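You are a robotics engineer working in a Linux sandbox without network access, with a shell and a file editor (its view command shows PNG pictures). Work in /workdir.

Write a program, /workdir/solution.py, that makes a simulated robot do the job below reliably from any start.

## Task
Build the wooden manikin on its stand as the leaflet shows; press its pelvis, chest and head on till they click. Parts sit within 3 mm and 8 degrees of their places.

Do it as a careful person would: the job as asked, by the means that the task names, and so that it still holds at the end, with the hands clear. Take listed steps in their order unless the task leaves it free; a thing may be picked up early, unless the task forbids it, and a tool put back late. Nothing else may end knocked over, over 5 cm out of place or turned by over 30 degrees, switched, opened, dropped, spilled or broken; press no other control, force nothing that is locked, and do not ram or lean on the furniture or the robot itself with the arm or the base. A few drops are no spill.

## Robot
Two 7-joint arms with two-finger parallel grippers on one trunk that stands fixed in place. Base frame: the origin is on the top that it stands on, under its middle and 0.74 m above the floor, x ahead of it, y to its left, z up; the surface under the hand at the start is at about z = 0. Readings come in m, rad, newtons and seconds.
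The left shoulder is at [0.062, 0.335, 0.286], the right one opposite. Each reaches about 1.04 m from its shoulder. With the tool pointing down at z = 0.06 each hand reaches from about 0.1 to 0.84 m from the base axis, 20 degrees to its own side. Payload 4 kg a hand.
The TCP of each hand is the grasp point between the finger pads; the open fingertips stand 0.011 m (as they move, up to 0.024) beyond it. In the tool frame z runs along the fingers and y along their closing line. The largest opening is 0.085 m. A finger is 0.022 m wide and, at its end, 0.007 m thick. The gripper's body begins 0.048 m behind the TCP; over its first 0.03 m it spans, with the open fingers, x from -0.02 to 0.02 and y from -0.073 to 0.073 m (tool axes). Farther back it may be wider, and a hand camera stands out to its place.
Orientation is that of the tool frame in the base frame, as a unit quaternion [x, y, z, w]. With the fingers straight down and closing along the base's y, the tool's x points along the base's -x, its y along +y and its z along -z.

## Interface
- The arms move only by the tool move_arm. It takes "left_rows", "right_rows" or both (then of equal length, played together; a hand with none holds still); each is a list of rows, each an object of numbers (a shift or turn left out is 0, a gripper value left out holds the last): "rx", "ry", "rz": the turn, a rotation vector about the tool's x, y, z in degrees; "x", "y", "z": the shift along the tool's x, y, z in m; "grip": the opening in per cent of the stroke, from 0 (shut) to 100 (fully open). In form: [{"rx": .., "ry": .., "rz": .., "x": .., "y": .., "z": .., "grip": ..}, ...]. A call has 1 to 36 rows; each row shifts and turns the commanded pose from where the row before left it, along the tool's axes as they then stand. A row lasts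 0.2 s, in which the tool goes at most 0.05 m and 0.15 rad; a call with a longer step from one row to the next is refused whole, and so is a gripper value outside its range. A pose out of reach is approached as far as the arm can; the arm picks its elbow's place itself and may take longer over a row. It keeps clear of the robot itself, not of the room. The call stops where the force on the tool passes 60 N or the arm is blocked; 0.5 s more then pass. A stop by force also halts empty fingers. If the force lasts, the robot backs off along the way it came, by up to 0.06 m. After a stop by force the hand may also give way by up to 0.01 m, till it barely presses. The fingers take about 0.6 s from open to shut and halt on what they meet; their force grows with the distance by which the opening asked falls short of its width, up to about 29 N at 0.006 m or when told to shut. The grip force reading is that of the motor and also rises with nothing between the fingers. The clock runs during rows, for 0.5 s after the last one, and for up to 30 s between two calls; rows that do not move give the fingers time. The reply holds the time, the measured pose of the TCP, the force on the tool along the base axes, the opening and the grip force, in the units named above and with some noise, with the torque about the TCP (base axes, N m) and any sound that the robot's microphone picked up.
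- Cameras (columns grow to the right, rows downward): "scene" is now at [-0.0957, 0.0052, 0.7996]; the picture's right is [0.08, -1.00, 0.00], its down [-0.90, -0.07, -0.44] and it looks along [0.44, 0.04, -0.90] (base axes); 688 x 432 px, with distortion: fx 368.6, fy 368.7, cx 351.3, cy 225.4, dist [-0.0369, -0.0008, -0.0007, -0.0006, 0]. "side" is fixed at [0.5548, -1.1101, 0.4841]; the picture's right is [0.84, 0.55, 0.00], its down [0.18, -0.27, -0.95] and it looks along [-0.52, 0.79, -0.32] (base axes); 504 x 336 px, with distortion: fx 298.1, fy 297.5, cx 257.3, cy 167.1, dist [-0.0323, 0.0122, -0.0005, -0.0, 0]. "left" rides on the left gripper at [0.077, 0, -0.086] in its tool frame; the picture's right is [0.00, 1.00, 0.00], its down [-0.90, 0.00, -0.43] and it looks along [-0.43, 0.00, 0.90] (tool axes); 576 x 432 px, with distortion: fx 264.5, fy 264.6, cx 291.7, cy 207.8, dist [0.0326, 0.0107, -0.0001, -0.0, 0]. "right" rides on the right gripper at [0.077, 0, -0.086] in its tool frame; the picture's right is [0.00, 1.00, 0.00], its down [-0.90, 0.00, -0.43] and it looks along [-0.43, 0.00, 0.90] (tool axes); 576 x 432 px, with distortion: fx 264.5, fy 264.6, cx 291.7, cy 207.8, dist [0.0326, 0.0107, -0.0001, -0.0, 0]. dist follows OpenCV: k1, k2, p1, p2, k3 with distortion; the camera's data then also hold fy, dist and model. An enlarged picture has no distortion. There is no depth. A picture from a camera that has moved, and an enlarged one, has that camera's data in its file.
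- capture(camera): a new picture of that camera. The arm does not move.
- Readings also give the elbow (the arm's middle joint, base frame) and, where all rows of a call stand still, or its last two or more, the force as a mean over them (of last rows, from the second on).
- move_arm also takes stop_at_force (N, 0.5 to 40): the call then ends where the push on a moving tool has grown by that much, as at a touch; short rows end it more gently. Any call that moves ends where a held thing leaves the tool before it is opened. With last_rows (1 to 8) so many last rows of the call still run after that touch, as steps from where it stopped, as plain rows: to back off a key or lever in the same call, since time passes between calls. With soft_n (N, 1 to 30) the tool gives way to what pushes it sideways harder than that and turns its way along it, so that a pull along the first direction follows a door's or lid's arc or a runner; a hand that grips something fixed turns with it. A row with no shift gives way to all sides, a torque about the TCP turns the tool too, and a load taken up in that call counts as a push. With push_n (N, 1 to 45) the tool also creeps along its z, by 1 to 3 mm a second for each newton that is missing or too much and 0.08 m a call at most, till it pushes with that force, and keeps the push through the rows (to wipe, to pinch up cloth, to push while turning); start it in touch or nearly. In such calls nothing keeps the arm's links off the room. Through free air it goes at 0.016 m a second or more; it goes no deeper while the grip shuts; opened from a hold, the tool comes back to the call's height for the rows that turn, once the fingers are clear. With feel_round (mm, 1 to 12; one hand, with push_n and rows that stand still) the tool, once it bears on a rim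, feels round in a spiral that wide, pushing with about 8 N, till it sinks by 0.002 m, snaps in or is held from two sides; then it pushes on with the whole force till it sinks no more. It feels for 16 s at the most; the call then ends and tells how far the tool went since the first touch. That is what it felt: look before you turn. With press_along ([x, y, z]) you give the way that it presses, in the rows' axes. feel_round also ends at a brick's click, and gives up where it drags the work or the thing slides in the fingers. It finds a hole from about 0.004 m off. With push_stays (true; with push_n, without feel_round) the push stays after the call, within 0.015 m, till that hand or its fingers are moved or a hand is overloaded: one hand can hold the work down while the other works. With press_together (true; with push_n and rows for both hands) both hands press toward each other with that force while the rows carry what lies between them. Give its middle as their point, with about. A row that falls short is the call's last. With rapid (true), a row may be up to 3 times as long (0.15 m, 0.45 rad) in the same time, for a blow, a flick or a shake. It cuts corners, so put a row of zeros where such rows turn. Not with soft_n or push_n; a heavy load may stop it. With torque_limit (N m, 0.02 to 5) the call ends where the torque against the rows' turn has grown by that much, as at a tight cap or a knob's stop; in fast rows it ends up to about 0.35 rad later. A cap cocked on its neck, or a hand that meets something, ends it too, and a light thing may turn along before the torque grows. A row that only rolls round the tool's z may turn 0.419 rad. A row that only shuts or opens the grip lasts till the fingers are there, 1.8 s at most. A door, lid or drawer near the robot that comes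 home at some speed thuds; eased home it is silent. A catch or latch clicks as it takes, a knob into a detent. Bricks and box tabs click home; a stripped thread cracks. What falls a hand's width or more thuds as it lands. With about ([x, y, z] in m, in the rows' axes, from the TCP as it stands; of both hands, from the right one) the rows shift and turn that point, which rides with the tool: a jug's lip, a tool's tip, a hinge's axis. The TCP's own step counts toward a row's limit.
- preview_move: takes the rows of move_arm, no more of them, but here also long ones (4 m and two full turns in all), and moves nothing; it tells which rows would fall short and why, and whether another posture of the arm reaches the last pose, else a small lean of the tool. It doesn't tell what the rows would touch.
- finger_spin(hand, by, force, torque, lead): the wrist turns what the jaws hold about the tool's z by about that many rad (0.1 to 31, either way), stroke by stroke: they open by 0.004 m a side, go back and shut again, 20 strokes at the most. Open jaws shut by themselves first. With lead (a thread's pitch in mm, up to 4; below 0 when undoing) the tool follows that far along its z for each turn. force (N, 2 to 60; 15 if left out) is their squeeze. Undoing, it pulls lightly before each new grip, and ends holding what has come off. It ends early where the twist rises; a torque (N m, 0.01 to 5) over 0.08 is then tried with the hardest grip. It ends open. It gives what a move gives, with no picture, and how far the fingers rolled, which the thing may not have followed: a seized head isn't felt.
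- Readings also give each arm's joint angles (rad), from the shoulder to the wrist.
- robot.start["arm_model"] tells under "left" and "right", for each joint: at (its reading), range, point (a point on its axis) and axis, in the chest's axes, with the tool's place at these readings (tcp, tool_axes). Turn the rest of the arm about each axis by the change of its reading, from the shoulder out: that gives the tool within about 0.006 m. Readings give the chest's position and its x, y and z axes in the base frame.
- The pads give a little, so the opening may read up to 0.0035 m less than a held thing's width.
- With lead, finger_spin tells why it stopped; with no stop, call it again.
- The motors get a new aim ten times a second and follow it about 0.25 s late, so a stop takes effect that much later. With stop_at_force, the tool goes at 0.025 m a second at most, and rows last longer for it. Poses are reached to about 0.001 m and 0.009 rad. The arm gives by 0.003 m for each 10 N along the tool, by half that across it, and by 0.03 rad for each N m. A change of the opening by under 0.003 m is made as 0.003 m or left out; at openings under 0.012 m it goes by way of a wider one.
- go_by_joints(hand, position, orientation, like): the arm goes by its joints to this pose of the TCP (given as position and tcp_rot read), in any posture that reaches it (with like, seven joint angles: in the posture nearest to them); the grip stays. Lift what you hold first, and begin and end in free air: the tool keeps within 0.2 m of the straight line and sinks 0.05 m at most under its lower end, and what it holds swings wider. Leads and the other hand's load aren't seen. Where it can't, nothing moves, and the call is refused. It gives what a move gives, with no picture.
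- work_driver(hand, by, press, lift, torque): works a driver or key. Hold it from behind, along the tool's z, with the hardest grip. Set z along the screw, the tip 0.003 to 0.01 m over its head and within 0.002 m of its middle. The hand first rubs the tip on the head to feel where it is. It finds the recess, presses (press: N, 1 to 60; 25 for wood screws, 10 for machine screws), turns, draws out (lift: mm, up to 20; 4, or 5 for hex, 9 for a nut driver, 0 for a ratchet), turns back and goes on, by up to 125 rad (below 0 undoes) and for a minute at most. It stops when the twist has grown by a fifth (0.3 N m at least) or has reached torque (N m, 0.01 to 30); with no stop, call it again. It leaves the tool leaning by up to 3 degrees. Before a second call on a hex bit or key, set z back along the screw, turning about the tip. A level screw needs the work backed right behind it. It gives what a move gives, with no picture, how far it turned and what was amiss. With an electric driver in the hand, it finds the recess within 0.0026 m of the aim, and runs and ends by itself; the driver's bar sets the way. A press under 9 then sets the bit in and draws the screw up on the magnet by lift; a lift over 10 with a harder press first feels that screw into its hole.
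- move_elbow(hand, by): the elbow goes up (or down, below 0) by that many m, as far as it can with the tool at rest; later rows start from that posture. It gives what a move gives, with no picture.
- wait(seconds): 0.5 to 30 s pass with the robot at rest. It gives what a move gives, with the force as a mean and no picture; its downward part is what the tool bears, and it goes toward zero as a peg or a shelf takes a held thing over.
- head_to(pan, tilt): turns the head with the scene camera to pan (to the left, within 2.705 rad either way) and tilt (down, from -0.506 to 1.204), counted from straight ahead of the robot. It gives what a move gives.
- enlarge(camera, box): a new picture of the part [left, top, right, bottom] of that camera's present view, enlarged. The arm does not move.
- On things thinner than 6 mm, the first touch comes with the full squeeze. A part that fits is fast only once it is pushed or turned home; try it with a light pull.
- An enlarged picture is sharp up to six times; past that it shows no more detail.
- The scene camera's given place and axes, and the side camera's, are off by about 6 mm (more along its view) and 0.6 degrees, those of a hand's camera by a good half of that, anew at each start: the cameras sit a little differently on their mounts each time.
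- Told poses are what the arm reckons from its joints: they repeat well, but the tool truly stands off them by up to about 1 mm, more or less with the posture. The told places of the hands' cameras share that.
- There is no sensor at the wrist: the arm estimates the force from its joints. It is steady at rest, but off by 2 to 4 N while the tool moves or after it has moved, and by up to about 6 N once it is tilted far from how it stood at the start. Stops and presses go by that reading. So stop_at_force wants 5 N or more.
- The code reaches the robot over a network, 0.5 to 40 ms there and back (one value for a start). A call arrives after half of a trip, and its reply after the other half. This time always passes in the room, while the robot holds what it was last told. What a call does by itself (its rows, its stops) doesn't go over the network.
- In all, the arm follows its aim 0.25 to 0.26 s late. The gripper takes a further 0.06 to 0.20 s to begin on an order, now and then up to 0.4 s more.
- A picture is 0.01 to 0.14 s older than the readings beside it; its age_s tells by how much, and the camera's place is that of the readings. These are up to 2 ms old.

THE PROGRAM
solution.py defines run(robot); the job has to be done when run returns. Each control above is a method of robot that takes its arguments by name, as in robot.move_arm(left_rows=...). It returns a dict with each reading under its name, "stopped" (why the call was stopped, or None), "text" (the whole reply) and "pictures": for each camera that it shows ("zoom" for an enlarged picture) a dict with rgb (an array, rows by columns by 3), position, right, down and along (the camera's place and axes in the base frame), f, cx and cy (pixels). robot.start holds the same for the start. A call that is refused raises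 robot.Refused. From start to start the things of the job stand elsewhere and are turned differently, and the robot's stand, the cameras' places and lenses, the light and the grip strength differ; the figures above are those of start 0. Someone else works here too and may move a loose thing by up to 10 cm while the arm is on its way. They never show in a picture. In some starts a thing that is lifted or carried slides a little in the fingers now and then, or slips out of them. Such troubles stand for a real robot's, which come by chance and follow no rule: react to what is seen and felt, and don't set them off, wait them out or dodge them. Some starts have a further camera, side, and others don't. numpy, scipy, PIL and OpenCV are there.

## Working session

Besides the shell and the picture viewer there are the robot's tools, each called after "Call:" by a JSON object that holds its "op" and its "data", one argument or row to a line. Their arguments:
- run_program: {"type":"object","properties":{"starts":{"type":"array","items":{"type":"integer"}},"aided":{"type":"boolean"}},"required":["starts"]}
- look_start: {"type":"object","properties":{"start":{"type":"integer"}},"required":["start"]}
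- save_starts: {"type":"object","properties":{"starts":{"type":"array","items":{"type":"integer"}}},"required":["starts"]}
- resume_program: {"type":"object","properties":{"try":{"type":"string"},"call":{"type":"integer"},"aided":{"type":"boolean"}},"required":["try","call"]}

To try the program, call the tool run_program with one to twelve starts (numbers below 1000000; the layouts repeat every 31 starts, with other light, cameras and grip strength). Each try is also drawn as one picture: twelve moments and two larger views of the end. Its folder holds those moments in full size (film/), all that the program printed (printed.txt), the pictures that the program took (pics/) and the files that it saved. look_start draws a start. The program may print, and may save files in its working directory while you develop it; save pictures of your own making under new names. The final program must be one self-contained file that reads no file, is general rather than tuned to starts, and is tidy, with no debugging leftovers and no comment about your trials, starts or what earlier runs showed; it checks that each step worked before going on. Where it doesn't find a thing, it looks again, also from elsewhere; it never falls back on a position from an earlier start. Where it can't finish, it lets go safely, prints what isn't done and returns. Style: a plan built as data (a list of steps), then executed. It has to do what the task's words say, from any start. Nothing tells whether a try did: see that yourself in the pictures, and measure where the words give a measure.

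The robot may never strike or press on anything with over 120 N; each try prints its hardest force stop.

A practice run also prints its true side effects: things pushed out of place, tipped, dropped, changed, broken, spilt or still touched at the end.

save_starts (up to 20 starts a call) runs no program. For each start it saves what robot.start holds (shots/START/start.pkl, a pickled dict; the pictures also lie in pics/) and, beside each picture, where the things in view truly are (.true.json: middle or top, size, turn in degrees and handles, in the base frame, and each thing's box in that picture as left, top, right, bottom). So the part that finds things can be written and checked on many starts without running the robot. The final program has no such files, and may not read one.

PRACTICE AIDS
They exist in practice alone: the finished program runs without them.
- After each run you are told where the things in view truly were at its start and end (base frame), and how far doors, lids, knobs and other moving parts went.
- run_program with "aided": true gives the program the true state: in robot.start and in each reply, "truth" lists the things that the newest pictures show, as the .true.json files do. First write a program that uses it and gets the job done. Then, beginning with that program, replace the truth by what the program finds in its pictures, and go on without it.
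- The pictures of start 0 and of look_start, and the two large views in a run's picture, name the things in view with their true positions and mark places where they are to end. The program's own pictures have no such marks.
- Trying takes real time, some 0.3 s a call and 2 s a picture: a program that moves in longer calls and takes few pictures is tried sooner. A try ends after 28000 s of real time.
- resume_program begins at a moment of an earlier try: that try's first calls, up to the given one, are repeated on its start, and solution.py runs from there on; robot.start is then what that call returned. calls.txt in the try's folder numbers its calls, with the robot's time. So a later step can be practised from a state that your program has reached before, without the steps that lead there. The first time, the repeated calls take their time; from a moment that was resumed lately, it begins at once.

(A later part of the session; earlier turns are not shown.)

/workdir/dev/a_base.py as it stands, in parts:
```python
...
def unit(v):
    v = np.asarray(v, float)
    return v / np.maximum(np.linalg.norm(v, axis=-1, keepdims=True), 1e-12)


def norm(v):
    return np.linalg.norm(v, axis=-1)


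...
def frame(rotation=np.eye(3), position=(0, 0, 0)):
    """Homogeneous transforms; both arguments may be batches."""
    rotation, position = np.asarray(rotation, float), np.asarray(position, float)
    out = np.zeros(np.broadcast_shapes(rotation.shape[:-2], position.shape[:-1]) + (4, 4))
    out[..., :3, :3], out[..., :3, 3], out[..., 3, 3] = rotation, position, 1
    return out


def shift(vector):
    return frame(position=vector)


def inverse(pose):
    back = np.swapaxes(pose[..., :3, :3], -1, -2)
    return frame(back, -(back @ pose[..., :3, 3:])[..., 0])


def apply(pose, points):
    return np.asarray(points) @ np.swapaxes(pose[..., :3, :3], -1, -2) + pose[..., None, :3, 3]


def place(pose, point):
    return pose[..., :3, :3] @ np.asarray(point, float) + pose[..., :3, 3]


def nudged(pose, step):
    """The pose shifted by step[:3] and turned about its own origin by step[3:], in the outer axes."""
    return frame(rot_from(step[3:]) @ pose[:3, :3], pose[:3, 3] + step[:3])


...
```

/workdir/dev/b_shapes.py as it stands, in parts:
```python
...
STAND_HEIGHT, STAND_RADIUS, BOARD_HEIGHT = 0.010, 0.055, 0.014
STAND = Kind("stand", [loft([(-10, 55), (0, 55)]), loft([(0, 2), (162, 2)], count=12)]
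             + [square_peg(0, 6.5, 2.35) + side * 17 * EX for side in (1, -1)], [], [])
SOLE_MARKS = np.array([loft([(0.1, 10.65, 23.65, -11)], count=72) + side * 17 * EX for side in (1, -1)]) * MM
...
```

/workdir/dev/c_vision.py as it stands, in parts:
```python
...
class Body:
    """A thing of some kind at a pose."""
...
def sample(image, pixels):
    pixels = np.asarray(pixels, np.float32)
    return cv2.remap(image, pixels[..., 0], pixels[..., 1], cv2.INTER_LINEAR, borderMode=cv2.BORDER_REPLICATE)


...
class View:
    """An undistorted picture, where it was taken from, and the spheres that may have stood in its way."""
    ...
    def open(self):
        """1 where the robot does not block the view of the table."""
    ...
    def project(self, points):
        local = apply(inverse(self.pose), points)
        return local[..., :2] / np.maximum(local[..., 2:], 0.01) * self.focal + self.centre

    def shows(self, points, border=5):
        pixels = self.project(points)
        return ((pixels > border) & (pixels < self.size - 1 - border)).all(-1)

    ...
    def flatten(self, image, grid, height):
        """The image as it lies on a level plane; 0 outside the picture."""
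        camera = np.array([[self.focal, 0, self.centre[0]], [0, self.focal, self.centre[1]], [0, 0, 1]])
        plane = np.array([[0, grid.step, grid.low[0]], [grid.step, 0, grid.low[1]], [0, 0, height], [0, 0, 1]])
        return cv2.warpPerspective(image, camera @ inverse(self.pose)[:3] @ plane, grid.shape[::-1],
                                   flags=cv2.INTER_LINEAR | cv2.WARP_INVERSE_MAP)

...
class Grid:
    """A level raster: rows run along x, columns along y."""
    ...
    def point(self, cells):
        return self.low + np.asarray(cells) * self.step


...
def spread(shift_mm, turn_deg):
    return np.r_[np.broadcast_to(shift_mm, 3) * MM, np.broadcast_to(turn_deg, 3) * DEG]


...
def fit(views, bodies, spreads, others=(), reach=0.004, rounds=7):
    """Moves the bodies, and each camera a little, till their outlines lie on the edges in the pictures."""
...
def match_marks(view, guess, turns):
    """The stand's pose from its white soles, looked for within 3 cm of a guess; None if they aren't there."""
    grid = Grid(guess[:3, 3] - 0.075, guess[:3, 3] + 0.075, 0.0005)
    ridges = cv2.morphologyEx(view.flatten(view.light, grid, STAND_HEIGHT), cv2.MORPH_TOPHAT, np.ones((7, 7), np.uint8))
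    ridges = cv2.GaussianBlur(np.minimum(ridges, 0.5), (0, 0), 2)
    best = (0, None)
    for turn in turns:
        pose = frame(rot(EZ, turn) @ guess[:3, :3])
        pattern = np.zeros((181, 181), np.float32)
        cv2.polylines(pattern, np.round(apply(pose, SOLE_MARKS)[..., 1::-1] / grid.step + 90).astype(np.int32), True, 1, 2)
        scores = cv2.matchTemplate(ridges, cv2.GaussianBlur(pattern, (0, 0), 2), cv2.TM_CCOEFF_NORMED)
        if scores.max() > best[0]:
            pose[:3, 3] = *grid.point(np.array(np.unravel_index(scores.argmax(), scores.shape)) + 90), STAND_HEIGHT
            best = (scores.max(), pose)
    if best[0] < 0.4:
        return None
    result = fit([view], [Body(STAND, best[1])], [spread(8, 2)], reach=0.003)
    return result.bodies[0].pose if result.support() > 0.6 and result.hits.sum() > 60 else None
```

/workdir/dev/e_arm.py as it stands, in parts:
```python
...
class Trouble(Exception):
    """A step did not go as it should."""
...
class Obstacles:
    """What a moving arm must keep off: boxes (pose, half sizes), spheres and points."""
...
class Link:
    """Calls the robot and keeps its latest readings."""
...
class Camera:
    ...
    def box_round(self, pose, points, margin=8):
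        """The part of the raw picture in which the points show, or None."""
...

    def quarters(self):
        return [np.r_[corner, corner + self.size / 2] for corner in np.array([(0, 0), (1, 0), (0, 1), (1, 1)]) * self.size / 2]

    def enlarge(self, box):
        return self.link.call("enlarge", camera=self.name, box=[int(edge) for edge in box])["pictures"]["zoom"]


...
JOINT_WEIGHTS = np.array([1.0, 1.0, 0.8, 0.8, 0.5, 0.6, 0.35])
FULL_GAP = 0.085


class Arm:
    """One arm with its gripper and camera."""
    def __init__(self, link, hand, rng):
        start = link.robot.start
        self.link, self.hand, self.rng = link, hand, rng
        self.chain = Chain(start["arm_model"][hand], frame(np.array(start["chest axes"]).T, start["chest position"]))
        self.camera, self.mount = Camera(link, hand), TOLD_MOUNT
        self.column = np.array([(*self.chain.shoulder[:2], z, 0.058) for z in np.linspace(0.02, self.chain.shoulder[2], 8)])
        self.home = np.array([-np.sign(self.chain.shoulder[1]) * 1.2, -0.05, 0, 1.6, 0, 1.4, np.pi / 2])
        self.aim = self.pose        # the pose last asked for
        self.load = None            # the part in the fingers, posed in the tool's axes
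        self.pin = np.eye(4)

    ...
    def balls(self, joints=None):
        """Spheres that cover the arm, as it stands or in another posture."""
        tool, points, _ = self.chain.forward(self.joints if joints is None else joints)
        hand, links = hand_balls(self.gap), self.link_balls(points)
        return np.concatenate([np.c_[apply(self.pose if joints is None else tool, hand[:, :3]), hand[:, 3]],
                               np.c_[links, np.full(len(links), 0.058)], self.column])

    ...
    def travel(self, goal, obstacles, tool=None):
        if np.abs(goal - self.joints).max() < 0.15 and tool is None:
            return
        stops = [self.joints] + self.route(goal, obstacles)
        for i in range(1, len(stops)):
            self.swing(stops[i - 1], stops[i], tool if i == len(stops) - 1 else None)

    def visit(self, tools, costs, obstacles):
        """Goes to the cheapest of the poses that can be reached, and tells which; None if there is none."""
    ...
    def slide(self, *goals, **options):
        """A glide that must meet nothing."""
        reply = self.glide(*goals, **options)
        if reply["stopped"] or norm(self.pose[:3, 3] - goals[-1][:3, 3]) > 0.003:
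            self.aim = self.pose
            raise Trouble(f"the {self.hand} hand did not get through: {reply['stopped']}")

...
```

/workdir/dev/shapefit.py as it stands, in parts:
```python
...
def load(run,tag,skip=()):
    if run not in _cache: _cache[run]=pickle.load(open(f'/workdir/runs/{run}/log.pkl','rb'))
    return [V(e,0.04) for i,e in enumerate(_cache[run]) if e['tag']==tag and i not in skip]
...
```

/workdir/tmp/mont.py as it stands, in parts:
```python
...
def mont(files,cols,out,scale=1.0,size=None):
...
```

View /workdir/start0/pics/000_scene.png

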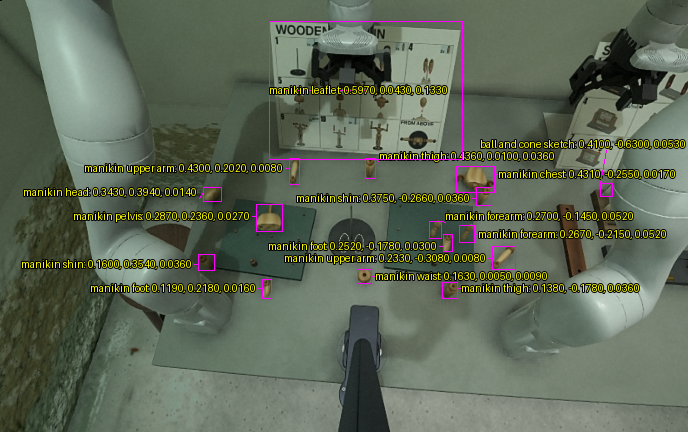

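```bash
cd /workdir/dev; sed -i 's/self.home = np.array(\[-np.sign(self.chain.shoulder\[1\]) \* 1.2, -0.05, 0, 1.6, 0, 1.4, np.pi \/ 2\])/self.home = HOME/' e_arm.py; grep -n "home" e_arm.py; cat > /workdir/tmp/t2.py <<'E'
import sys,pickle,json
sys.path.insert(0,'/workdir/dev')
import numpy as np
np.set_printoptions(precision=4,suppress=True,linewidth=150)
L=pickle.load(open('/workdir/runs/004_start0/log.pkl','rb'))
e=L[3]; print(e['tag'],{k:v for k,v in e['pic'].items() if k!='rgb'}); print(e['r'].keys())
st=pickle.load(open('/workdir/shots/3/start.pkl','rb'))
print(st.keys()); print({k:v for k,v in st['pictures']['scene'].items() if k!='rgb'})
t=json.load(open('/workdir/shots/3/pics/000_scene.true.json'))
print(type(t)); 
for x in (t if isinstance(t,list) else t['things'])[:4]: print(x)
E
python /workdir/tmp/t2.py; cat /workdir/tmp/mont.py; ls /workdir/shots/3/pics
```

```text
153:        self.home = HOME
calz {'position': array([0.3336, 0.1146, 0.3669]), 'right': array([ 0.5007,  0.8657, -0.0018]), 'down': array([ 0.6918, -0.3989,  0.6019]), 'along': array([ 0.5204, -0.3026, -0.7986]), 'f': 791.8, 'cx': 245.5, 'cy': 317.8, 'age_s': 0.093}
dict_keys(['stopped', 't', 'left_position', 'left_tcp_rot', 'left_contact_force', 'left_mean force', 'left_torque', 'left_finger_gap', 'left_grip_force', 'left_joint angles', 'left_elbow', 'right_position', 'right_tcp_rot', 'right_contact_force', 'right_mean force', 'right_torque', 'right_finger_gap', 'right_grip_force', 'right_joint angles', 'right_elbow', 'chest position', 'chest axes', 'head pan, tilt', 'truth'])
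dict_keys(['stopped', 'text', 't', 'left_position', 'left_tcp_rot', 'left_contact_force', 'left_torque', 'left_finger_gap', 'left_grip_force', 'left_joint angles', 'left_elbow', 'right_position', 'right_tcp_rot', 'right_contact_force', 'right_torque', 'right_finger_gap', 'right_grip_force', 'right_joint angles', 'right_elbow', 'chest position', 'chest axes', 'head pan, tilt', 'pictures', 'arm_model'])
{'position': array([-0.1127,  0.0484,  0.8024]), 'right': array([ 0.7152, -0.6989,  0.    ]), 'down': array([-0.6146, -0.629 , -0.4761]), 'along': array([ 0.3327,  0.3405, -0.8794]), 'f': 296.9, 'cx': 351.3, 'cy': 225.4, 'fy': 297.0, 'dist': array([-0.0369, -0.0008, -0.0007, -0.0006,  0.    ]), 'model': 'radial', 'age_s': 0.02}
<class 'dict'>
{'name': 'manikin foot', 'centre': [0.361, 0.556, 0.016], 'size': [0.018, 0.04, 0.032], 'yaw': -101.0, 'tilt': 0, 'foot_top_z': [0.0, 0.032], 'box': [340, 148, 350, 159]}
{'name': 'manikin shin', 'centre': [0.396, 0.814, 0.036], 'size': [0.02, 0.02, 0.071], 'yaw': -78.0, 'tilt': 0, 'foot_top_z': [0.0, 0.071]}
{'name': 'manikin thigh', 'centre': [0.425, 0.38, 0.036], 'size': [0.024, 0.024, 0.071], 'yaw': 95.0, 'tilt': 0, 'foot_top_z': [0.0, 0.071], 'box': [393, 160, 401, 176]}
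{'name': 'manikin foot', 'centre': [0.428, 0.647, 0.016], 'size': [0.018, 0.04, 0.032], 'yaw': -143.0, 'tilt': 0, 'foot_top_z': [0.0, 0.032]}
import sys,cv2,numpy as np
def mont(files,cols,out,scale=1.0,size=None):
    ims=[cv2.imread(f) if isinstance(f,str) else f for f in files]
    if size is None: size=(int(max(i.shape[1] for i in ims)*scale),int(max(i.shape[0] for i in ims)*scale))
    o=[]
    for i in ims:
        s=min(size[0]/i.shape[1],size[1]/i.shape[0])
        j=cv2.resize(i,(int(i.shape[1]*s),int(i.shape[0]*s)),interpolation=cv2.INTER_AREA if s<1 else cv2.INTER_CUBIC)
        c=np.zeros((size[1],size[0],3),np.uint8); c[:j.shape[0],:j.shape[1]]=j; o.append(c)
    while len(o)%cols: o.append(np.zeros_like(o[0]))
    cv2.imwrite(out,np.vstack([np.hstack(o[k:k+cols]) for k in range(0,len(o),cols)]))
if __name__=='__main__':
    mont(sys.argv[4:],int(sys.argv[2]),sys.argv[1],float(sys.argv[3]))
000_left.json
000_left.png
000_left.true.json
000_right.json
000_right.png
000_right.true.json
000_scene.json
000_scene.png
000_scene.true.json
000_side.json
000_side.png
000_side.true.json
```

```bash
cd /workdir/dev; python - <<'E'
import re
s=open('e_arm.py').read()
s=s.replace("        self.home = HOME\n","")
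s=s.replace("FULL_GAP = 0.085\n","HOME = np.array([-1.2, -0.05, 0, 1.6, 0, 1.4, np.pi / 2])\nFULL_GAP = 0.085\n")
open('e_arm.py','w').write(s)
s=open('c_vision.py').read()
s=s.replace('''    if best[0] < 0.4:
        return None
    result = fit([view], [Body(STAND, best[1])], [spread(8, 2)], reach=0.003)
''','''    if best[0] < 0.4:
        return None
    between = shift(SOLE_MARKS.mean((0, 1)))
    twins = best[1], best[1] @ between @ frame(rot(EZ, np.pi)) @ inverse(between)
    nearer = min(twins, key=lambda twin: norm(twin[:3, 3] - guess[:3, 3]) if len(turns) > 1 else 0)
    result = fit([view], [Body(STAND, nearer)], [spread(8, 2)], reach=0.003)
''')
s+='''

def dark_discs(view, grid):
    """The likeliest places of the stand: dark discs of its size with a brighter ring round them."""
    light = view.flatten(view.light, grid, STAND_HEIGHT)
    known = view.flatten(view.open, grid, STAND_HEIGHT) > 0.99
    span = np.arange(-18, 19) * grid.step
    radius = np.hypot(*np.meshgrid(span, span))

    def mean(image, patch):
        return cv2.filter2D(image.astype(np.float32), -1, (patch / patch.sum()).astype(np.float32))

    disc, ring = radius < STAND_RADIUS - 0.004, (radius > STAND_RADIUS + 0.004) & (radius < STAND_RADIUS + 0.016)
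    contrast = (mean(light, ring) - mean(light, disc)) * (mean(known, disc | ring) > 0.97)
    peaks = np.argwhere((contrast == ndimage.maximum_filter(contrast, 15)) & (contrast > 0.2))
    return grid.point(peaks[np.argsort(-contrast[tuple(peaks.T)])[:4]])
'''
open('c_vision.py','w').write(s)
E
cat > f_room.py <<'E'
from e_arm import *


# ---------------------------------------------------------------- the room

def box_between(low, high):
    return shift((np.array(low) + high) / 2), (np.array(high) - low) / 2


def viewpoints(arm, eyes, target, rolls, aside=0.0):
    """Tool poses that put the camera at the eyes, with the target in the part of the picture that the fingers leave free."""
    along = unit(target - eyes)
    right = unit(np.cross(along, EZ) - 0.001 * EY)
    axes = np.stack([right, np.cross(along, right), along], -1) @ rot(EZ, rolls) @ rot(EX, -15 * DEG) @ rot(EY, aside)
    return frame(axes, eyes) @ inverse(arm.mount)


def direction(azimuth, elevation):
    return np.stack(np.broadcast_arrays(np.cos(azimuth) * np.cos(elevation), np.sin(azimuth) * np.cos(elevation), np.sin(elevation)), -1)


TABLE = box_between((-1, -2, -0.5), (2, 2, 0))
MAST_FOOT = box_between((-0.1, -0.047, 0), (0.072, 0.047, 0.11))
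MAST = np.r_[np.c_[np.linspace((-0.01, 0, 0.1), (-0.12, 0, 0.8), 24), np.full(24, 0.036)], [(-0.12, 0, 0.82, 0.13)]]


class Room:
    """The robot, what it knows of its surroundings, and how it looks at them."""

    def __init__(self, robot):
        self.link, self.rng = Link(robot), np.random.default_rng(0)
        self.arms = [Arm(self.link, hand, self.rng) for hand in HANDS]
        self.stand = None
        self.loose, self.built = [], []     # the parts that lie about, and those that sit in their places
        self.clutter = np.full((1, 3), -1.0)    # points of other things on the table
        self.boards = []
        self.furniture = [box_between((0.68, -2, 0), (2, 2, 2)), box_between((0.4, -2, 0), (1, 2, 0.28))]
        self.unseen = [box_between((-0.05, -2, 0), (1, 2, 0.18))]

    def other(self, arm):
        return self.arms[arm is self.arms[0]]

    def obstacles(self, arm, without=(), aloft=False):
        """What the arm must keep off; aloft, also the layer in which a part may have come to stand unseen."""
        bodies = [body for body in self.loose + self.built + [self.stand] if body is not None and body not in without]
        boxes = [TABLE, MAST_FOOT] + self.furniture + self.boards + self.unseen
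        if aloft:
            boxes.append(box_between((0, -2, 0), (1, 2, 0.075)))
        return Obstacles(boxes, np.concatenate([MAST, self.other(arm).balls()]),
                         np.concatenate([self.clutter] + [body.skin for body in bodies]))

    def look(self, arm, points=None, box=None):
        """An enlarged view of the points from where the hand is, or None if they are out of sight."""
        box = arm.camera.box_round(arm.pose @ arm.mount, points) if box is None else box
        if box is None:
            return None
        picture = arm.camera.enlarge(box)
        screens = np.concatenate([MAST] + [each.balls() for each in self.arms])
        return View(picture, arm.pose @ arm.mount, arm.camera.tint, screens)

    def peer(self, arm, eye, target, scatter=0.04, rolls=(0, np.pi), aside=0.0):
        """Brings the hand's camera near the eye, looking at the target; tells whether that could be done."""
        moves = self.rng.normal(0, 1, (150, 3)) * np.linspace(0, 2 * scatter, 150)[:, None]
        turns = self.rng.normal(0, 1, 150) * np.linspace(0, 0.5, 150)
        tools = viewpoints(arm, eye + moves, target, self.rng.choice(rolls, 150) + turns, aside)
        return arm.visit(tools, norm(moves) / scatter + 2 * np.abs(turns), self.obstacles(arm, aloft=True)) is not None

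    def park(self, arm):
        arm.travel(HOME, self.obstacles(arm, aloft=True))

    # Getting ready.

    def raise_hands(self):
        for arm in self.arms:
            high = frame(arm.pose[:3, :3], np.maximum(arm.pose[:3, 3], (-1, -1, 0.36)))
            if norm(high[:3, 3] - arm.pose[:3, 3]) > 0.005:
                arm.slide(high, step=0.03)

    def find_stand(self):
        """Looks over the table from several places till the stand's white soles show."""
        grid = Grid((-0.05, -1, 0), (0.7, 1.1, 0), 0.004)
        for x, y in ((0.2, 0.25), (0.2, -0.1), (0.25, 0.6), (0.35, 0.1), (0.35, 0.45), (0.25, -0.45)):
            arm = self.arms[y < 0]
            self.park(self.other(arm))
            if not self.peer(arm, np.array([x, y, 0.55]), np.array([0.27, y, 0])):
                continue
            for spot in dark_discs(self.look(arm, box=np.r_[0, 0, arm.camera.size]), grid):
                guess = shift((*spot, STAND_HEIGHT))
                view = self.look(arm, apply(guess, STAND.pieces[0]))
                pose = view and match_marks(view, guess, np.arange(0, 180, 5) * DEG)
                if pose is not None:
                    self.stand = Body(STAND, frame(rot(EZ, np.arctan2(pose[1, 0], pose[0, 0])), (*pose[:2, 3], STAND_HEIGHT)))
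                    x, y = pose[:2, 3]
                    self.furniture = [box_between((x + 0.47, -2, 0), (2, 2, 2)), box_between((-1, y + 0.97, 0), (2, 2, 2)),
                                      box_between((-0.05, -2, 0), (1, y - 0.47, 0.16)),
                                      box_between((0.42, -2, 0), (1, y - 0.47, 0.28))]
                    self.unseen = [box_between((0, y - 0.5, 0), (1, y + 0.5, 0.09)),
                                   box_between((x + 0.21, y - 0.35, 0), (1, y + 0.35, 0.28))]
                    return
        raise Trouble("the stand is not to be seen")

    def calibrate(self, arm):
        """Finds how the hand's camera sits on its mount, from views of the stand's soles."""
        self.park(self.other(arm))
        target = place(self.stand.pose, SOLE_MARKS.mean((0, 1)))
        toward = np.arctan2(*(arm.chain.shoulder - target)[1::-1])
        far = norm((arm.chain.shoulder - target)[:2]) > 0.65
        sightings, tints = [], []
        for distance, azimuth, elevation, roll, aside in CALIBRATION:
            eye = target + distance * direction(toward + azimuth * DEG / (1 + far), (elevation - 12 * far) * DEG)
            if not self.peer(arm, eye, target, 0.03, [roll * DEG], aside * DEG):
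                continue
            view = self.look(arm, apply(self.stand.pose, STAND.pieces[0] * 1.15))
            pose = view and match_marks(view, self.stand.pose, [0])
            if pose is not None:
                sightings.append((arm.pose, inverse(view.pose) @ pose))
                ring = apply(pose, STAND.pieces[0][:40] * (1.2, 1.2, 1))
                tints.append([sample(hue, view.project(ring[view.shows(ring)])[None])[0] for hue in view.hues])
        if len(sightings) < 4:
            raise Trouble(f"the {arm.hand} camera does not see the stand well enough")
        arm.camera.tint = arm.camera.tint + np.median(np.concatenate(tints, 1), 1)
        tools, seen = np.array(sightings).swapaxes(0, 1)
        marks = SOLE_MARKS[:, ::12].reshape(-1, 3)
        wanted = apply(seen, marks)

        def misfit(x):
            stand = nudged(self.stand.pose, np.r_[x[6:9], 0, 0, x[9]])
            local = apply(inverse(tools @ nudged(arm.mount, x[:6])) @ stand, marks)
            across = local[..., :2] * wanted[..., 2:] / local[..., 2:] - wanted[..., :2]
            middle = across.mean(1, keepdims=True)
            return np.r_[middle.ravel() / 0.0005, (across - middle).ravel() / 0.0002, x[:6] / spread(5, 0.6), x[8] / 0.001]

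        x = least_squares(misfit, np.zeros(10), x_scale=0.001, loss="soft_l1").x
        arm.mount, self.stand.pose = nudged(arm.mount, x[:6]), nudged(self.stand.pose, np.r_[x[6:8], 0, 0, 0, x[9]])

    def overview(self):
        """Views of the whole table round the stand, from near and far."""
        views = []
        x, y = self.stand.pose[:2, 3]
        for ahead, left in OVERVIEW:
            arm = self.arms[bool(y + left < 0)]
            self.park(self.other(arm))
            if self.peer(arm, np.array([ahead, y + left, 0.43]), np.array([0.27, y + 0.75 * left, 0])):
                views += [self.look(arm, box=box) for box in arm.camera.quarters()]
        return views


# Distance, azimuth from the arm's side, elevation, roll, and how far aside the picture shows the stand.
CALIBRATION = ((0.38, 0, 70, 0, 0), (0.25, -40, 60, 0, 25), (0.36, -50, 50, 60, -25), (0.25, 0, 45, 90, 0),
               (0.37, 0, 45, 0, 25), (0.25, 45, 55, -60, -25), (0.36, 50, 55, -90, 10), (0.27, 10, 75, -20, -10))
OVERVIEW = ((0.12, -0.36), (0.42, -0.36), (0.42, -0.12), (0.12, -0.12), (0.12, 0.12), (0.42, 0.12), (0.42, 0.36), (0.12, 0.36))
E
cat > /workdir/solution.py <<'E'
import sys,pickle,time,traceback
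sys.path.insert(0,'/workdir/dev')
from f_room import *
import f_room
np.set_printoptions(precision=4,suppress=True,linewidth=170)
def run(robot):
    t=time.time()
    f=open('log.txt','w')
    def P(*a): print(f'{time.time()-t:6.1f}',*a,file=f,flush=True)
    ls=f_room.least_squares
    def ls2(*a,**k):
        r=ls(*a,**k); n=(len(r.fun)-7)//26; P('ls',n,r.x*1e3,r.fun[:2*n]*0.5,np.std(r.fun[2*n:-7])*0.2); return r
    f_room.least_squares=ls2
    try:
        room=Room(robot)
        room.raise_hands(); P('raised')
        room.find_stand(); P('stand',room.stand.pose[:3,3],np.degrees(np.arctan2(room.stand.pose[1,0],room.stand.pose[0,0])))
        order=sorted(room.arms,key=lambda a:-norm(a.chain.shoulder-room.stand.pose[:3,3]))
        for a in order:
            room.calibrate(a); P(a.hand,room.stand.pose[:3,3],a.camera.tint)
        V=room.overview(); P('views',len(V))
        pickle.dump(dict(views=[dict(rgb=v.rgb,f=v.focal,cx=v.centre[0],cy=v.centre[1],pose=v.pose,tint=v.tint,screens=v.screens) for v in V],stand=room.stand.pose,mounts=[a.mount for a in room.arms]),open('survey.pkl','wb'))
    except Exception: P(traceback.format_exc())
E
cd /workdir; python -c "import solution"
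```

```text
(no output)
```

Call:
{"op": "run_program", "data": {
  "starts": [0]
}}

```text
start 0: the program ran to its end; ended at 240 s after 90 calls; force stops 0; side effects: none; picture: runs/009_start0/film.png
truly, at the start (base frame, m): manikin foot middle [0.119, 0.218, 0.016], turned -93.0 degrees; manikin shin middle [0.16, 0.354, 0.036], turned 27.0 degrees; manikin thigh middle [0.436, 0.01, 0.036], turned 178.0 degrees; manikin foot middle [0.252, -0.178, 0.03], turned -100.0 degrees; manikin shin middle [0.375, -0.266, 0.036], turned -169.0 degrees; manikin thigh middle [0.138, -0.178, 0.036], turned -170.0 degrees; manikin waist middle [0.163, 0.005, 0.009], turned -112.0 degrees; manikin upper arm middle [0.43, 0.202, 0.008], turned -179.0 degrees; manikin forearm middle [0.27, -0.145, 0.052], turned -93.0 degrees; manikin upper arm middle [0.233, -0.308, 0.008], turned 137.0 degrees; manikin forearm middle [0.267, -0.215, 0.052], turned -93.0 degrees; manikin pelvis middle [0.287, 0.236, 0.027], turned 97.0 degrees; manikin chest middle [0.431, -0.255, 0.017], turned -97.0 degrees; manikin head middle [0.343, 0.394, 0.014], turned 33.0 degrees; manikin leaflet middle [0.597, 0.043, 0.133], turned -90.0 degrees; ball and cone sketch middle [0.41, -0.63, 0.053], turned -90.0 degrees
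truly, at the end (base frame, m): manikin foot middle [0.119, 0.218, 0.016], turned -93.0 degrees; manikin shin middle [0.16, 0.354, 0.036], turned 27.0 degrees; manikin thigh middle [0.436, 0.01, 0.036], turned 178.0 degrees; manikin foot middle [0.252, -0.178, 0.03], turned -100.0 degrees; manikin shin middle [0.375, -0.266, 0.036], turned -169.0 degrees; manikin thigh middle [0.138, -0.178, 0.036], turned -170.0 degrees; manikin waist middle [0.163, 0.005, 0.009], turned -112.0 degrees; manikin upper arm middle [0.43, 0.202, 0.008], turned -179.0 degrees; manikin forearm middle [0.27, -0.145, 0.052], turned -93.0 degrees; manikin upper arm middle [0.233, -0.308, 0.008], turned 137.0 degrees; manikin forearm middle [0.267, -0.215, 0.052], turned -93.0 degrees; manikin pelvis middle [0.287, 0.236, 0.027], turned 97.0 degrees; manikin chest middle [0.431, -0.255, 0.017], turned -97.0 degrees; manikin head middle [0.343, 0.394, 0.014], turned 33.0 degrees; peg board middle [0.239, 0.238, 0.021], turned -94.0 degrees; acrylic pane middle [0.33, -0.63, 0.053], turned -90.0 degrees
```

```bash
cd /workdir/runs/009_start0; cat log.txt; ls; tail -3 calls.txt | cut -c1-200
```

```text
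   0.9 raised
   6.8 stand [0.2504 0.043  0.01  ] -89.65141726686451
  39.3 ls 6 [-4.4269  1.8711  1.7265  4.1401 -9.3238 -0.5915  0.4786 -3.3019  0.0659 -8.9192] [ 0.1544  0.1643 -0.1311 -0.1143  0.0375 -0.2683  0.0285 -0.0879  0.1394  0.3279 -0.2218  0.0278] 0.022128356787578924
  39.3 right [0.2509 0.0397 0.01  ] [-0.0188 -0.1262]
  65.8 ls 7 [ 0.5156 -0.4885 -7.3874  4.15   -0.9568  6.4409 -1.2345  0.3569  0.5904  2.9248] [-0.4923 -0.046   0.1507  0.0687  0.2315 -0.0685 -0.055  -0.1785  0.1879  0.5126 -0.0909 -0.0378 -0.0401 -0.0943] 0.017183606363492622
  65.8 left [0.2497 0.0401 0.01  ] [ 0.0652 -0.0619]
 107.3 views 32
calls.txt
film
film.png
log.txt
pics
printed.txt
solution.py
survey.pkl
88 239.8 s enlarge
89 239.9 s enlarge
90 239.9 s enlarge
```

```bash
cd /workdir; cat > tmp/v1.py <<'E'
import sys,pickle,numpy as np,cv2
sys.path.insert(0,'/workdir/tmp')
from mont import mont
S=pickle.load(open(sys.argv[1]+'/survey.pkl','rb'))
ims=[cv2.resize(v['rgb'][...,::-1],(576,432)) for v in S['views']]
q=[np.vstack([np.hstack(ims[k:k+2]),np.hstack(ims[k+2:k+4])]) for k in range(0,len(ims),4)]
mont(q,3,'tmp/o.png',0.5)
E
python tmp/v1.py runs/009_start0; head -40 runs/009_start0/calls.txt | cut -c1-60 | column -c 200
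```

```text
bash: column: command not found
```

View /workdir/tmp/o.png

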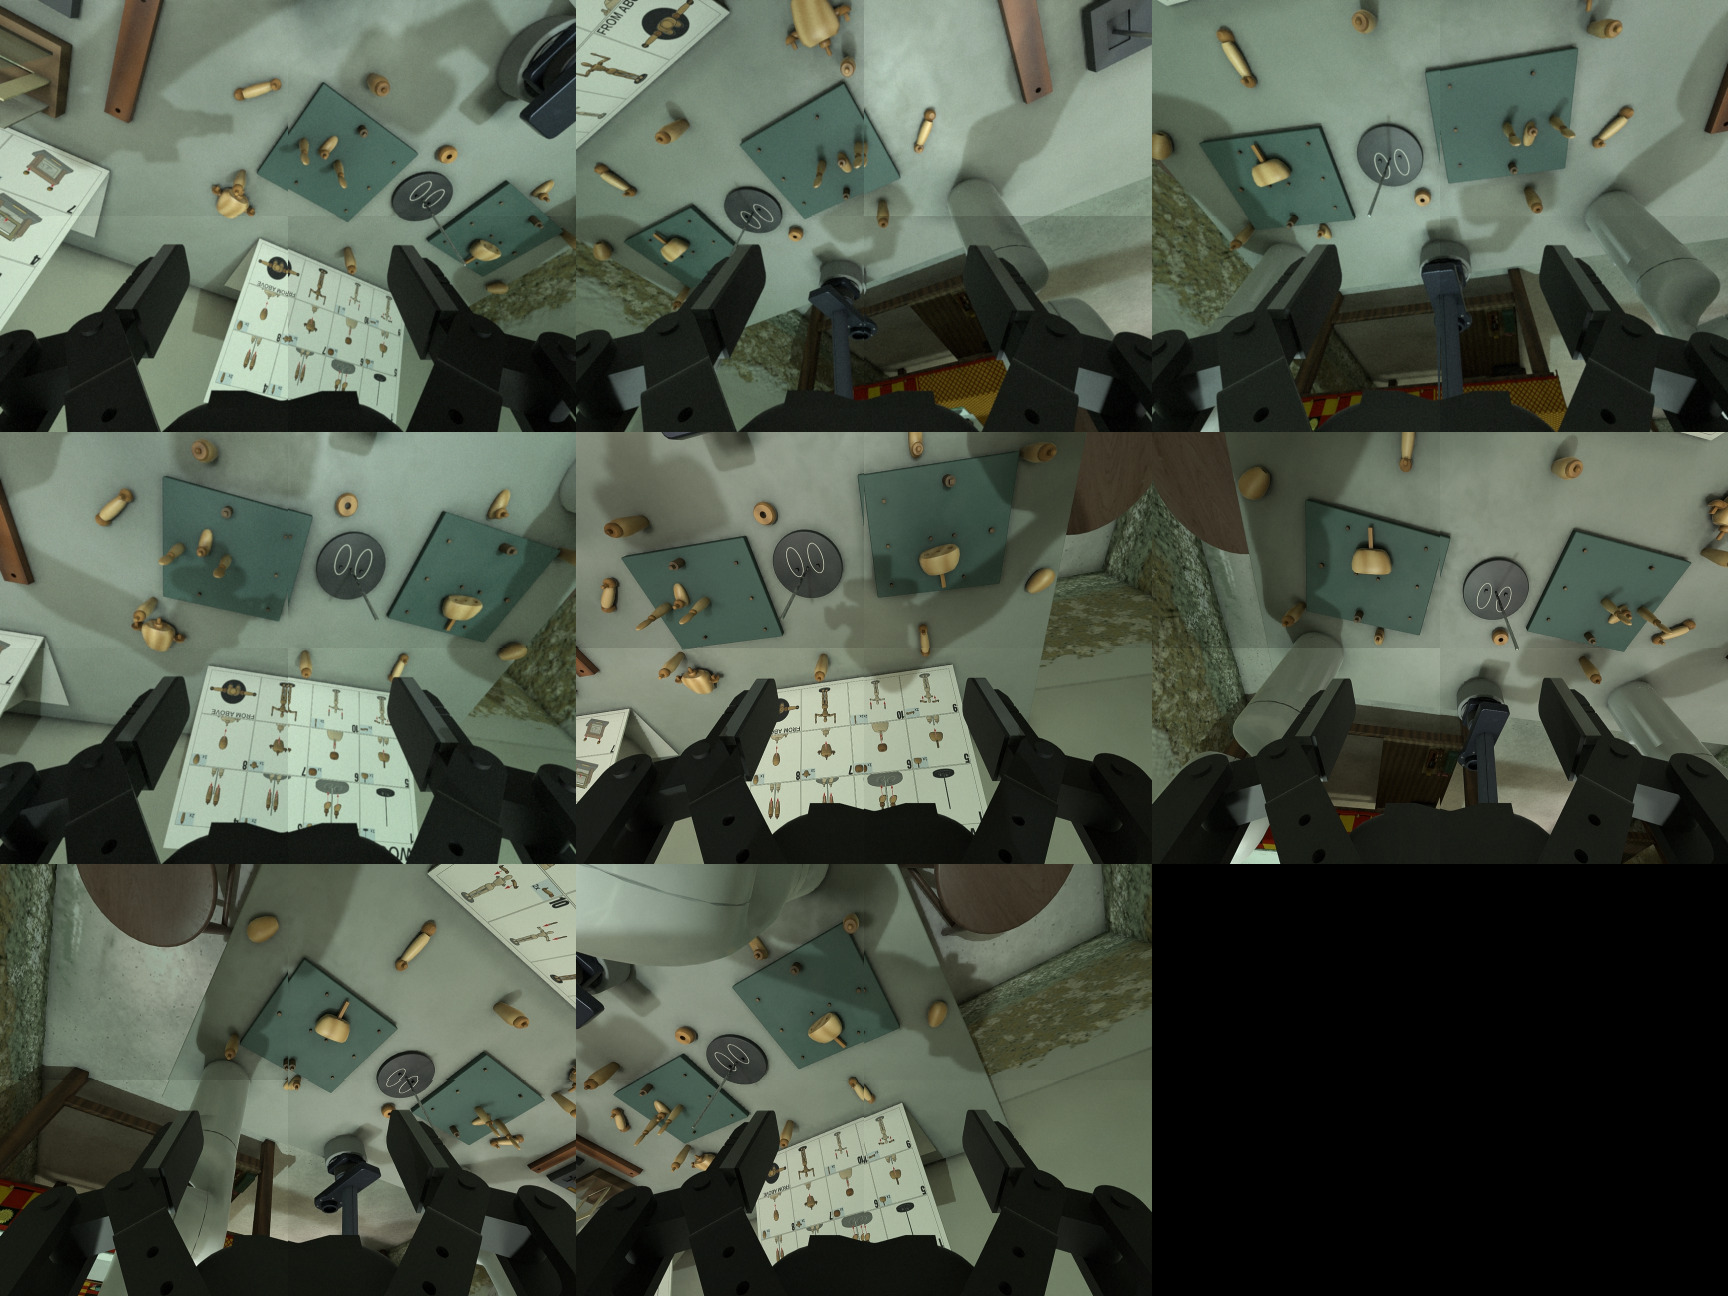

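```bash
cd /workdir; python - <<'E'
s=open('dev/e_arm.py').read()
a=s.index("    def quarters(self):"); b=s.index("    def enlarge(self, box):")
s=s[:a]+'''    def halves(self):
        """The left and right part of the picture above the fingers."""
        return np.array([(0, 0, 0.53, 0.57), (0.47, 0, 1, 0.57)]) * np.tile(self.size, 2)

'''+s[b:]
open('dev/e_arm.py','w').write(s)
s=open('dev/f_room.py').read()
s=s.replace("arm.camera.quarters()","arm.camera.halves()").replace("rot(EX, -15 * DEG)","rot(EX, -17 * DEG)")
open('dev/f_room.py','w').write(s)
s=open('solution.py').read()
s=s.replace("def run(robot):","def run(robot):\n    import cProfile,pstats\n    pr=cProfile.Profile(); pr.runcall(run2,robot); pstats.Stats(pr,stream=open('prof.txt','w')).sort_stats('cumtime').print_stats(45)\ndef run2(robot):")
open('solution.py','w').write(s)
E
```

```text
(no output)
```

Call:
{"op": "run_program", "data": {
  "starts": [1,3]
}}

```text
start 1: the program ran to its end; ended at 257 s after 85 calls; force stops 0; side effects: none; picture: runs/010_start1/film.png
truly, at the start (base frame, m): manikin foot middle [0.163, 0.123, 0.016], turned -94.0 degrees; manikin shin middle [0.174, 0.264, 0.036], turned 56.0 degrees; manikin thigh middle [0.213, 0.222, 0.05], turned 73.0 degrees; manikin foot middle [0.168, -0.261, 0.016], turned -32.0 degrees; manikin shin middle [0.121, 0.199, 0.036], turned -40.0 degrees; manikin thigh middle [0.435, -0.176, 0.036], turned 158.0 degrees; manikin waist middle [0.427, 0.192, 0.009], turned -45.0 degrees; manikin upper arm middle [0.409, 0.337, 0.008], turned 9.0 degrees; manikin forearm middle [0.281, -0.153, 0.052], turned -90.0 degrees; manikin upper arm middle [0.158, -0.15, 0.008], turned -42.0 degrees; manikin forearm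 middle [0.281, -0.223, 0.052], turned -90.0 degrees; manikin pelvis middle [0.14, -0.027, 0.013], turned 6.0 degrees; manikin chest middle [0.417, -0.27, 0.017], turned -128.0 degrees; manikin head middle [0.438, 0.059, 0.014], turned 89.0 degrees; manikin leaflet middle [0.584, 0.053, 0.133], turned -87.0 degrees; peg board middle [0.283, -0.15, 0.021], turned -90.0 degrees
truly, at the end (base frame, m): manikin foot middle [0.163, 0.123, 0.016], turned -94.0 degrees; manikin shin middle [0.174, 0.264, 0.036], turned 56.0 degrees; manikin thigh middle [0.213, 0.222, 0.05], turned 73.0 degrees; manikin foot middle [0.168, -0.261, 0.016], turned -32.0 degrees; manikin shin middle [0.121, 0.199, 0.036], turned -40.0 degrees; manikin thigh middle [0.435, -0.176, 0.036], turned 158.0 degrees; manikin waist middle [0.427, 0.192, 0.009], turned -45.0 degrees; manikin upper arm middle [0.409, 0.337, 0.008], turned 9.0 degrees; manikin forearm middle [0.281, -0.153, 0.052], turned -90.0 degrees; manikin upper arm middle [0.158, -0.15, 0.008], turned -42.0 degrees; manikin forearm middle [0.281, -0.223, 0.052], turned -90.0 degrees; manikin pelvis middle [0.14, -0.027, 0.013], turned 6.0 degrees; manikin chest middle [0.417, -0.27, 0.017], turned -128.0 degrees; manikin head middle [0.438, 0.059, 0.014], turned 89.0 degrees; peg board middle [0.28, 0.247, 0.021], turned -92.0 degrees; acrylic pane middle [0.33, -0.63, 0.053], turned -90.0 degrees

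start 3: the program ran to its end; ended at 188 s after 76 calls; force stops 0; side effects: none; picture: runs/010_start3/film.png
truly, at the start (base frame, m): manikin foot middle [0.361, 0.556, 0.016], turned -101.0 degrees; manikin shin middle [0.396, 0.814, 0.036], turned -78.0 degrees; manikin thigh middle [0.425, 0.38, 0.036], turned 95.0 degrees; manikin foot middle [0.428, 0.647, 0.016], turned -143.0 degrees; manikin shin middle [0.437, 0.316, 0.036], turned -104.0 degrees; manikin thigh middle [0.227, 0.298, 0.05], turned 167.0 degrees; manikin waist middle [0.163, 0.587, 0.009], turned 111.0 degrees; manikin upper arm middle [0.311, 0.718, 0.022], turned 78.0 degrees; manikin forearm middle [0.265, 0.296, 0.052], turned -84.0 degrees; manikin upper arm middle [0.408, 0.481, 0.008], turned 148.0 degrees; manikin forearm middle [0.272, 0.226, 0.052], turned -84.0 degrees; manikin pelvis middle [0.147, 0.664, 0.013], turned 2.0 degrees; manikin chest middle [0.339, 0.223, 0.031], turned -105.0 degrees; manikin head middle [0.159, 0.784, 0.014], turned 131.0 degrees; manikin leaflet middle [0.61, 0.588, 0.133], turned -94.0 degrees; window mount middle [0.37, -0.13, 0.053], turned -90.0 degrees
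truly, at the end (base frame, m): manikin foot middle [0.361, 0.556, 0.016], turned -101.0 degrees; manikin shin middle [0.396, 0.814, 0.036], turned -78.0 degrees; manikin thigh middle [0.425, 0.38, 0.036], turned 95.0 degrees; manikin foot middle [0.428, 0.647, 0.016], turned -143.0 degrees; manikin shin middle [0.437, 0.316, 0.036], turned -104.0 degrees; manikin thigh middle [0.227, 0.298, 0.05], turned 167.0 degrees; manikin waist middle [0.163, 0.587, 0.009], turned 111.0 degrees; manikin upper arm middle [0.311, 0.718, 0.022], turned 78.0 degrees; manikin forearm middle [0.265, 0.296, 0.052], turned -84.0 degrees; manikin upper arm middle [0.408, 0.481, 0.008], turned 148.0 degrees; manikin forearm middle [0.272, 0.226, 0.052], turned -84.0 degrees; manikin pelvis middle [0.147, 0.664, 0.013], turned 2.0 degrees; manikin chest middle [0.339, 0.223, 0.031], turned -105.0 degrees; manikin head middle [0.159, 0.784, 0.014], turned 131.0 degrees; peg board middle [0.29, 0.734, 0.021], turned -92.0 degrees
```

```bash
cd /workdir/runs; cat 01[01]*/log.txt; cut -c1-130 010*/prof.txt | head -50
```

```text
   0.7 raised
   6.2 stand [0.2526 0.0385 0.01  ] -89.70599557815599
  36.7 ls 6 [-1.1855 -0.2626  0.9178  4.6692 -2.9575 -1.9552 -2.6461  1.541  -0.466  -6.4973] [ 0.4524 -0.0981 -0.1301  0.0565 -0.1361 -0.0034 -0.0745 -0.1413  0.2015  0.0307 -0.2114  0.1637] 0.02322471987975088
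  36.7 right [0.25   0.0401 0.01  ] [ 0.046  -0.0936]
  85.1 ls 8 [ 0.182   2.5273  0.4585  0.8124  2.3114  4.3156 -0.1586 -0.3195  0.0171  1.7877] [ 0.5133  0.3291 -0.0857 -0.0607 -0.0185 -0.1027 -0.1916  0.2475  0.0333  0.0072  0.1537 -0.0807 -0.1143 -0.1445 -0.1265 -0.1315] 0.019385011176425826
  85.1 left [0.2498 0.0398 0.01  ] [ 0.0421 -0.0949]
 119.5 views 16
   0.8 raised
   6.9 stand [0.2535 0.5391 0.01  ] -90.20494850825544
  32.7 ls 5 [ 3.3685  2.9126 -3.4071  0.3783  1.2522  3.7756 -4.4458  1.4497  0.3643  2.1889] [ 0.0186  0.1551 -0.0257 -0.0602  0.1286  0.1915 -0.0671 -0.1058 -0.0261 -0.1882] 0.017976568681052414
  32.7 right [0.249  0.5406 0.01  ] [ 0.0413 -0.1136]
  62.0 ls 7 [-2.4003 -0.4617 -1.0176  0.3903  0.8116 -3.9229  1.0642 -0.4358  0.1356  2.2788] [-0.5209  0.1031  0.0421 -0.0286  0.2218 -0.2684 -0.248   0.0341  0.2176  0.0542  0.0916 -0.0694  0.043   0.1801] 0.019948908935676486
  62.0 left [0.2501 0.5401 0.01  ] [ 0.0574 -0.0767]
  91.4 views 16
         1890053 function calls (1887384 primitive calls) in 119.474 seconds

   Ordered by: cumulative time
   List reduced from 661 to 45 due to restriction <45>

   ncalls  tottime  percall  cumtime  percall filename:lineno(function)
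        1    0.000    0.000  119.474  119.474 solution.py:9(run2)
       85    0.001    0.000  110.869    1.304 /workdir/dev/e_arm.py:103(call)
      597  110.417    0.185  110.417    0.185 {built-in method select.select}
       34    0.001    0.000  100.116    2.945 /workdir/dev/e_arm.py:292(travel)
    64/38    0.009    0.000   93.290    2.455 /workdir/dev/e_arm.py:278(swing)
       25    0.004    0.000   85.646    3.426 /workdir/dev/f_room.py:61(peer)
       25    0.002    0.000   85.535    3.421 /workdir/dev/e_arm.py:299(visit)
        2    0.002    0.001   78.867   39.433 /workdir/dev/f_room.py:102(calibrate)
        1    0.000    0.000   34.387   34.387 /workdir/dev/f_room.py:136(overview)
       32    0.001    0.000   17.070    0.533 /workdir/dev/f_room.py:52(look)
       32    0.001    0.000   16.984    0.531 /workdir/dev/e_arm.py:135(enlarge)
       11    0.000    0.000   15.436    1.403 /workdir/dev/f_room.py:68(park)
       31    0.030    0.001    6.825    0.220 /workdir/dev/e_arm.py:240(route)
      624    0.213    0.000    6.645    0.011 /workdir/dev/e_arm.py:206(clearance)
      553    0.012    0.000    6.538    0.012 /workdir/dev/e_arm.py:245(clear)
      313    0.008    0.000    5.868    0.019 /workdir/dev/e_arm.py:249(passable)
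      361    0.001    0.000    5.844    0.016 {built-in method builtins.all}
      857    0.003    0.000    5.844    0.007 /workdir/dev/e_arm.py:251(<genexpr>)
     1943    1.978    0.001    5.830    0.003 /workdir/dev/e_arm.py:80(gap)
        1    0.000    0.000    5.523    5.523 /workdir/dev/f_room.py:79(find_stand)
    58050    2.369    0.000    2.369    0.000 {method 'reduce' of 'numpy.ufunc' objects}
     2505    1.540    0.001    1.540    0.001 {built-in method scipy.spatial._distance_pybind.cdist_euclidean}
    17794    0.010    0.000    1.157    0.000 {method 'max' of 'numpy.ndarray' objects}
    19219    0.022    0.000    0.900    0.000 /workdir/dev/a_base.py:28(norm)
     1197    0.102    0.000    0.841    0.001 /workdir/dev/e_arm.py:28(forward)
        1    0.000    0.000    0.688    0.688 /workdir/dev/f_room.py:73(raise_hands)
        2    0.000    0.000    0.688    0.344 /workdir/dev/e_arm.py:335(slide)
        2    0.000    0.000    0.688    0.344 /workdir/dev/e_arm.py:319(glide)
     9357    0.133    0.000    0.638    0.000 /workdir/dev/a_base.py:32(rot)
     5484    0.006    0.000    0.473    0.000 {method 'min' of 'numpy.ndarray' objects}
       15    0.005    0.000    0.437    0.029 /workdir/dev/c_vision.py:238(match_marks)
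       27    0.001    0.000    0.402    0.015 /workdir/dev/e_arm.py:226(posture_for)
    17442    0.017    0.000    0.321    0.000 {built-in method numpy.array}
      695    0.001    0.000    0.308    0.000 /workdir/dev/e_arm.py:93(gap_at)
```

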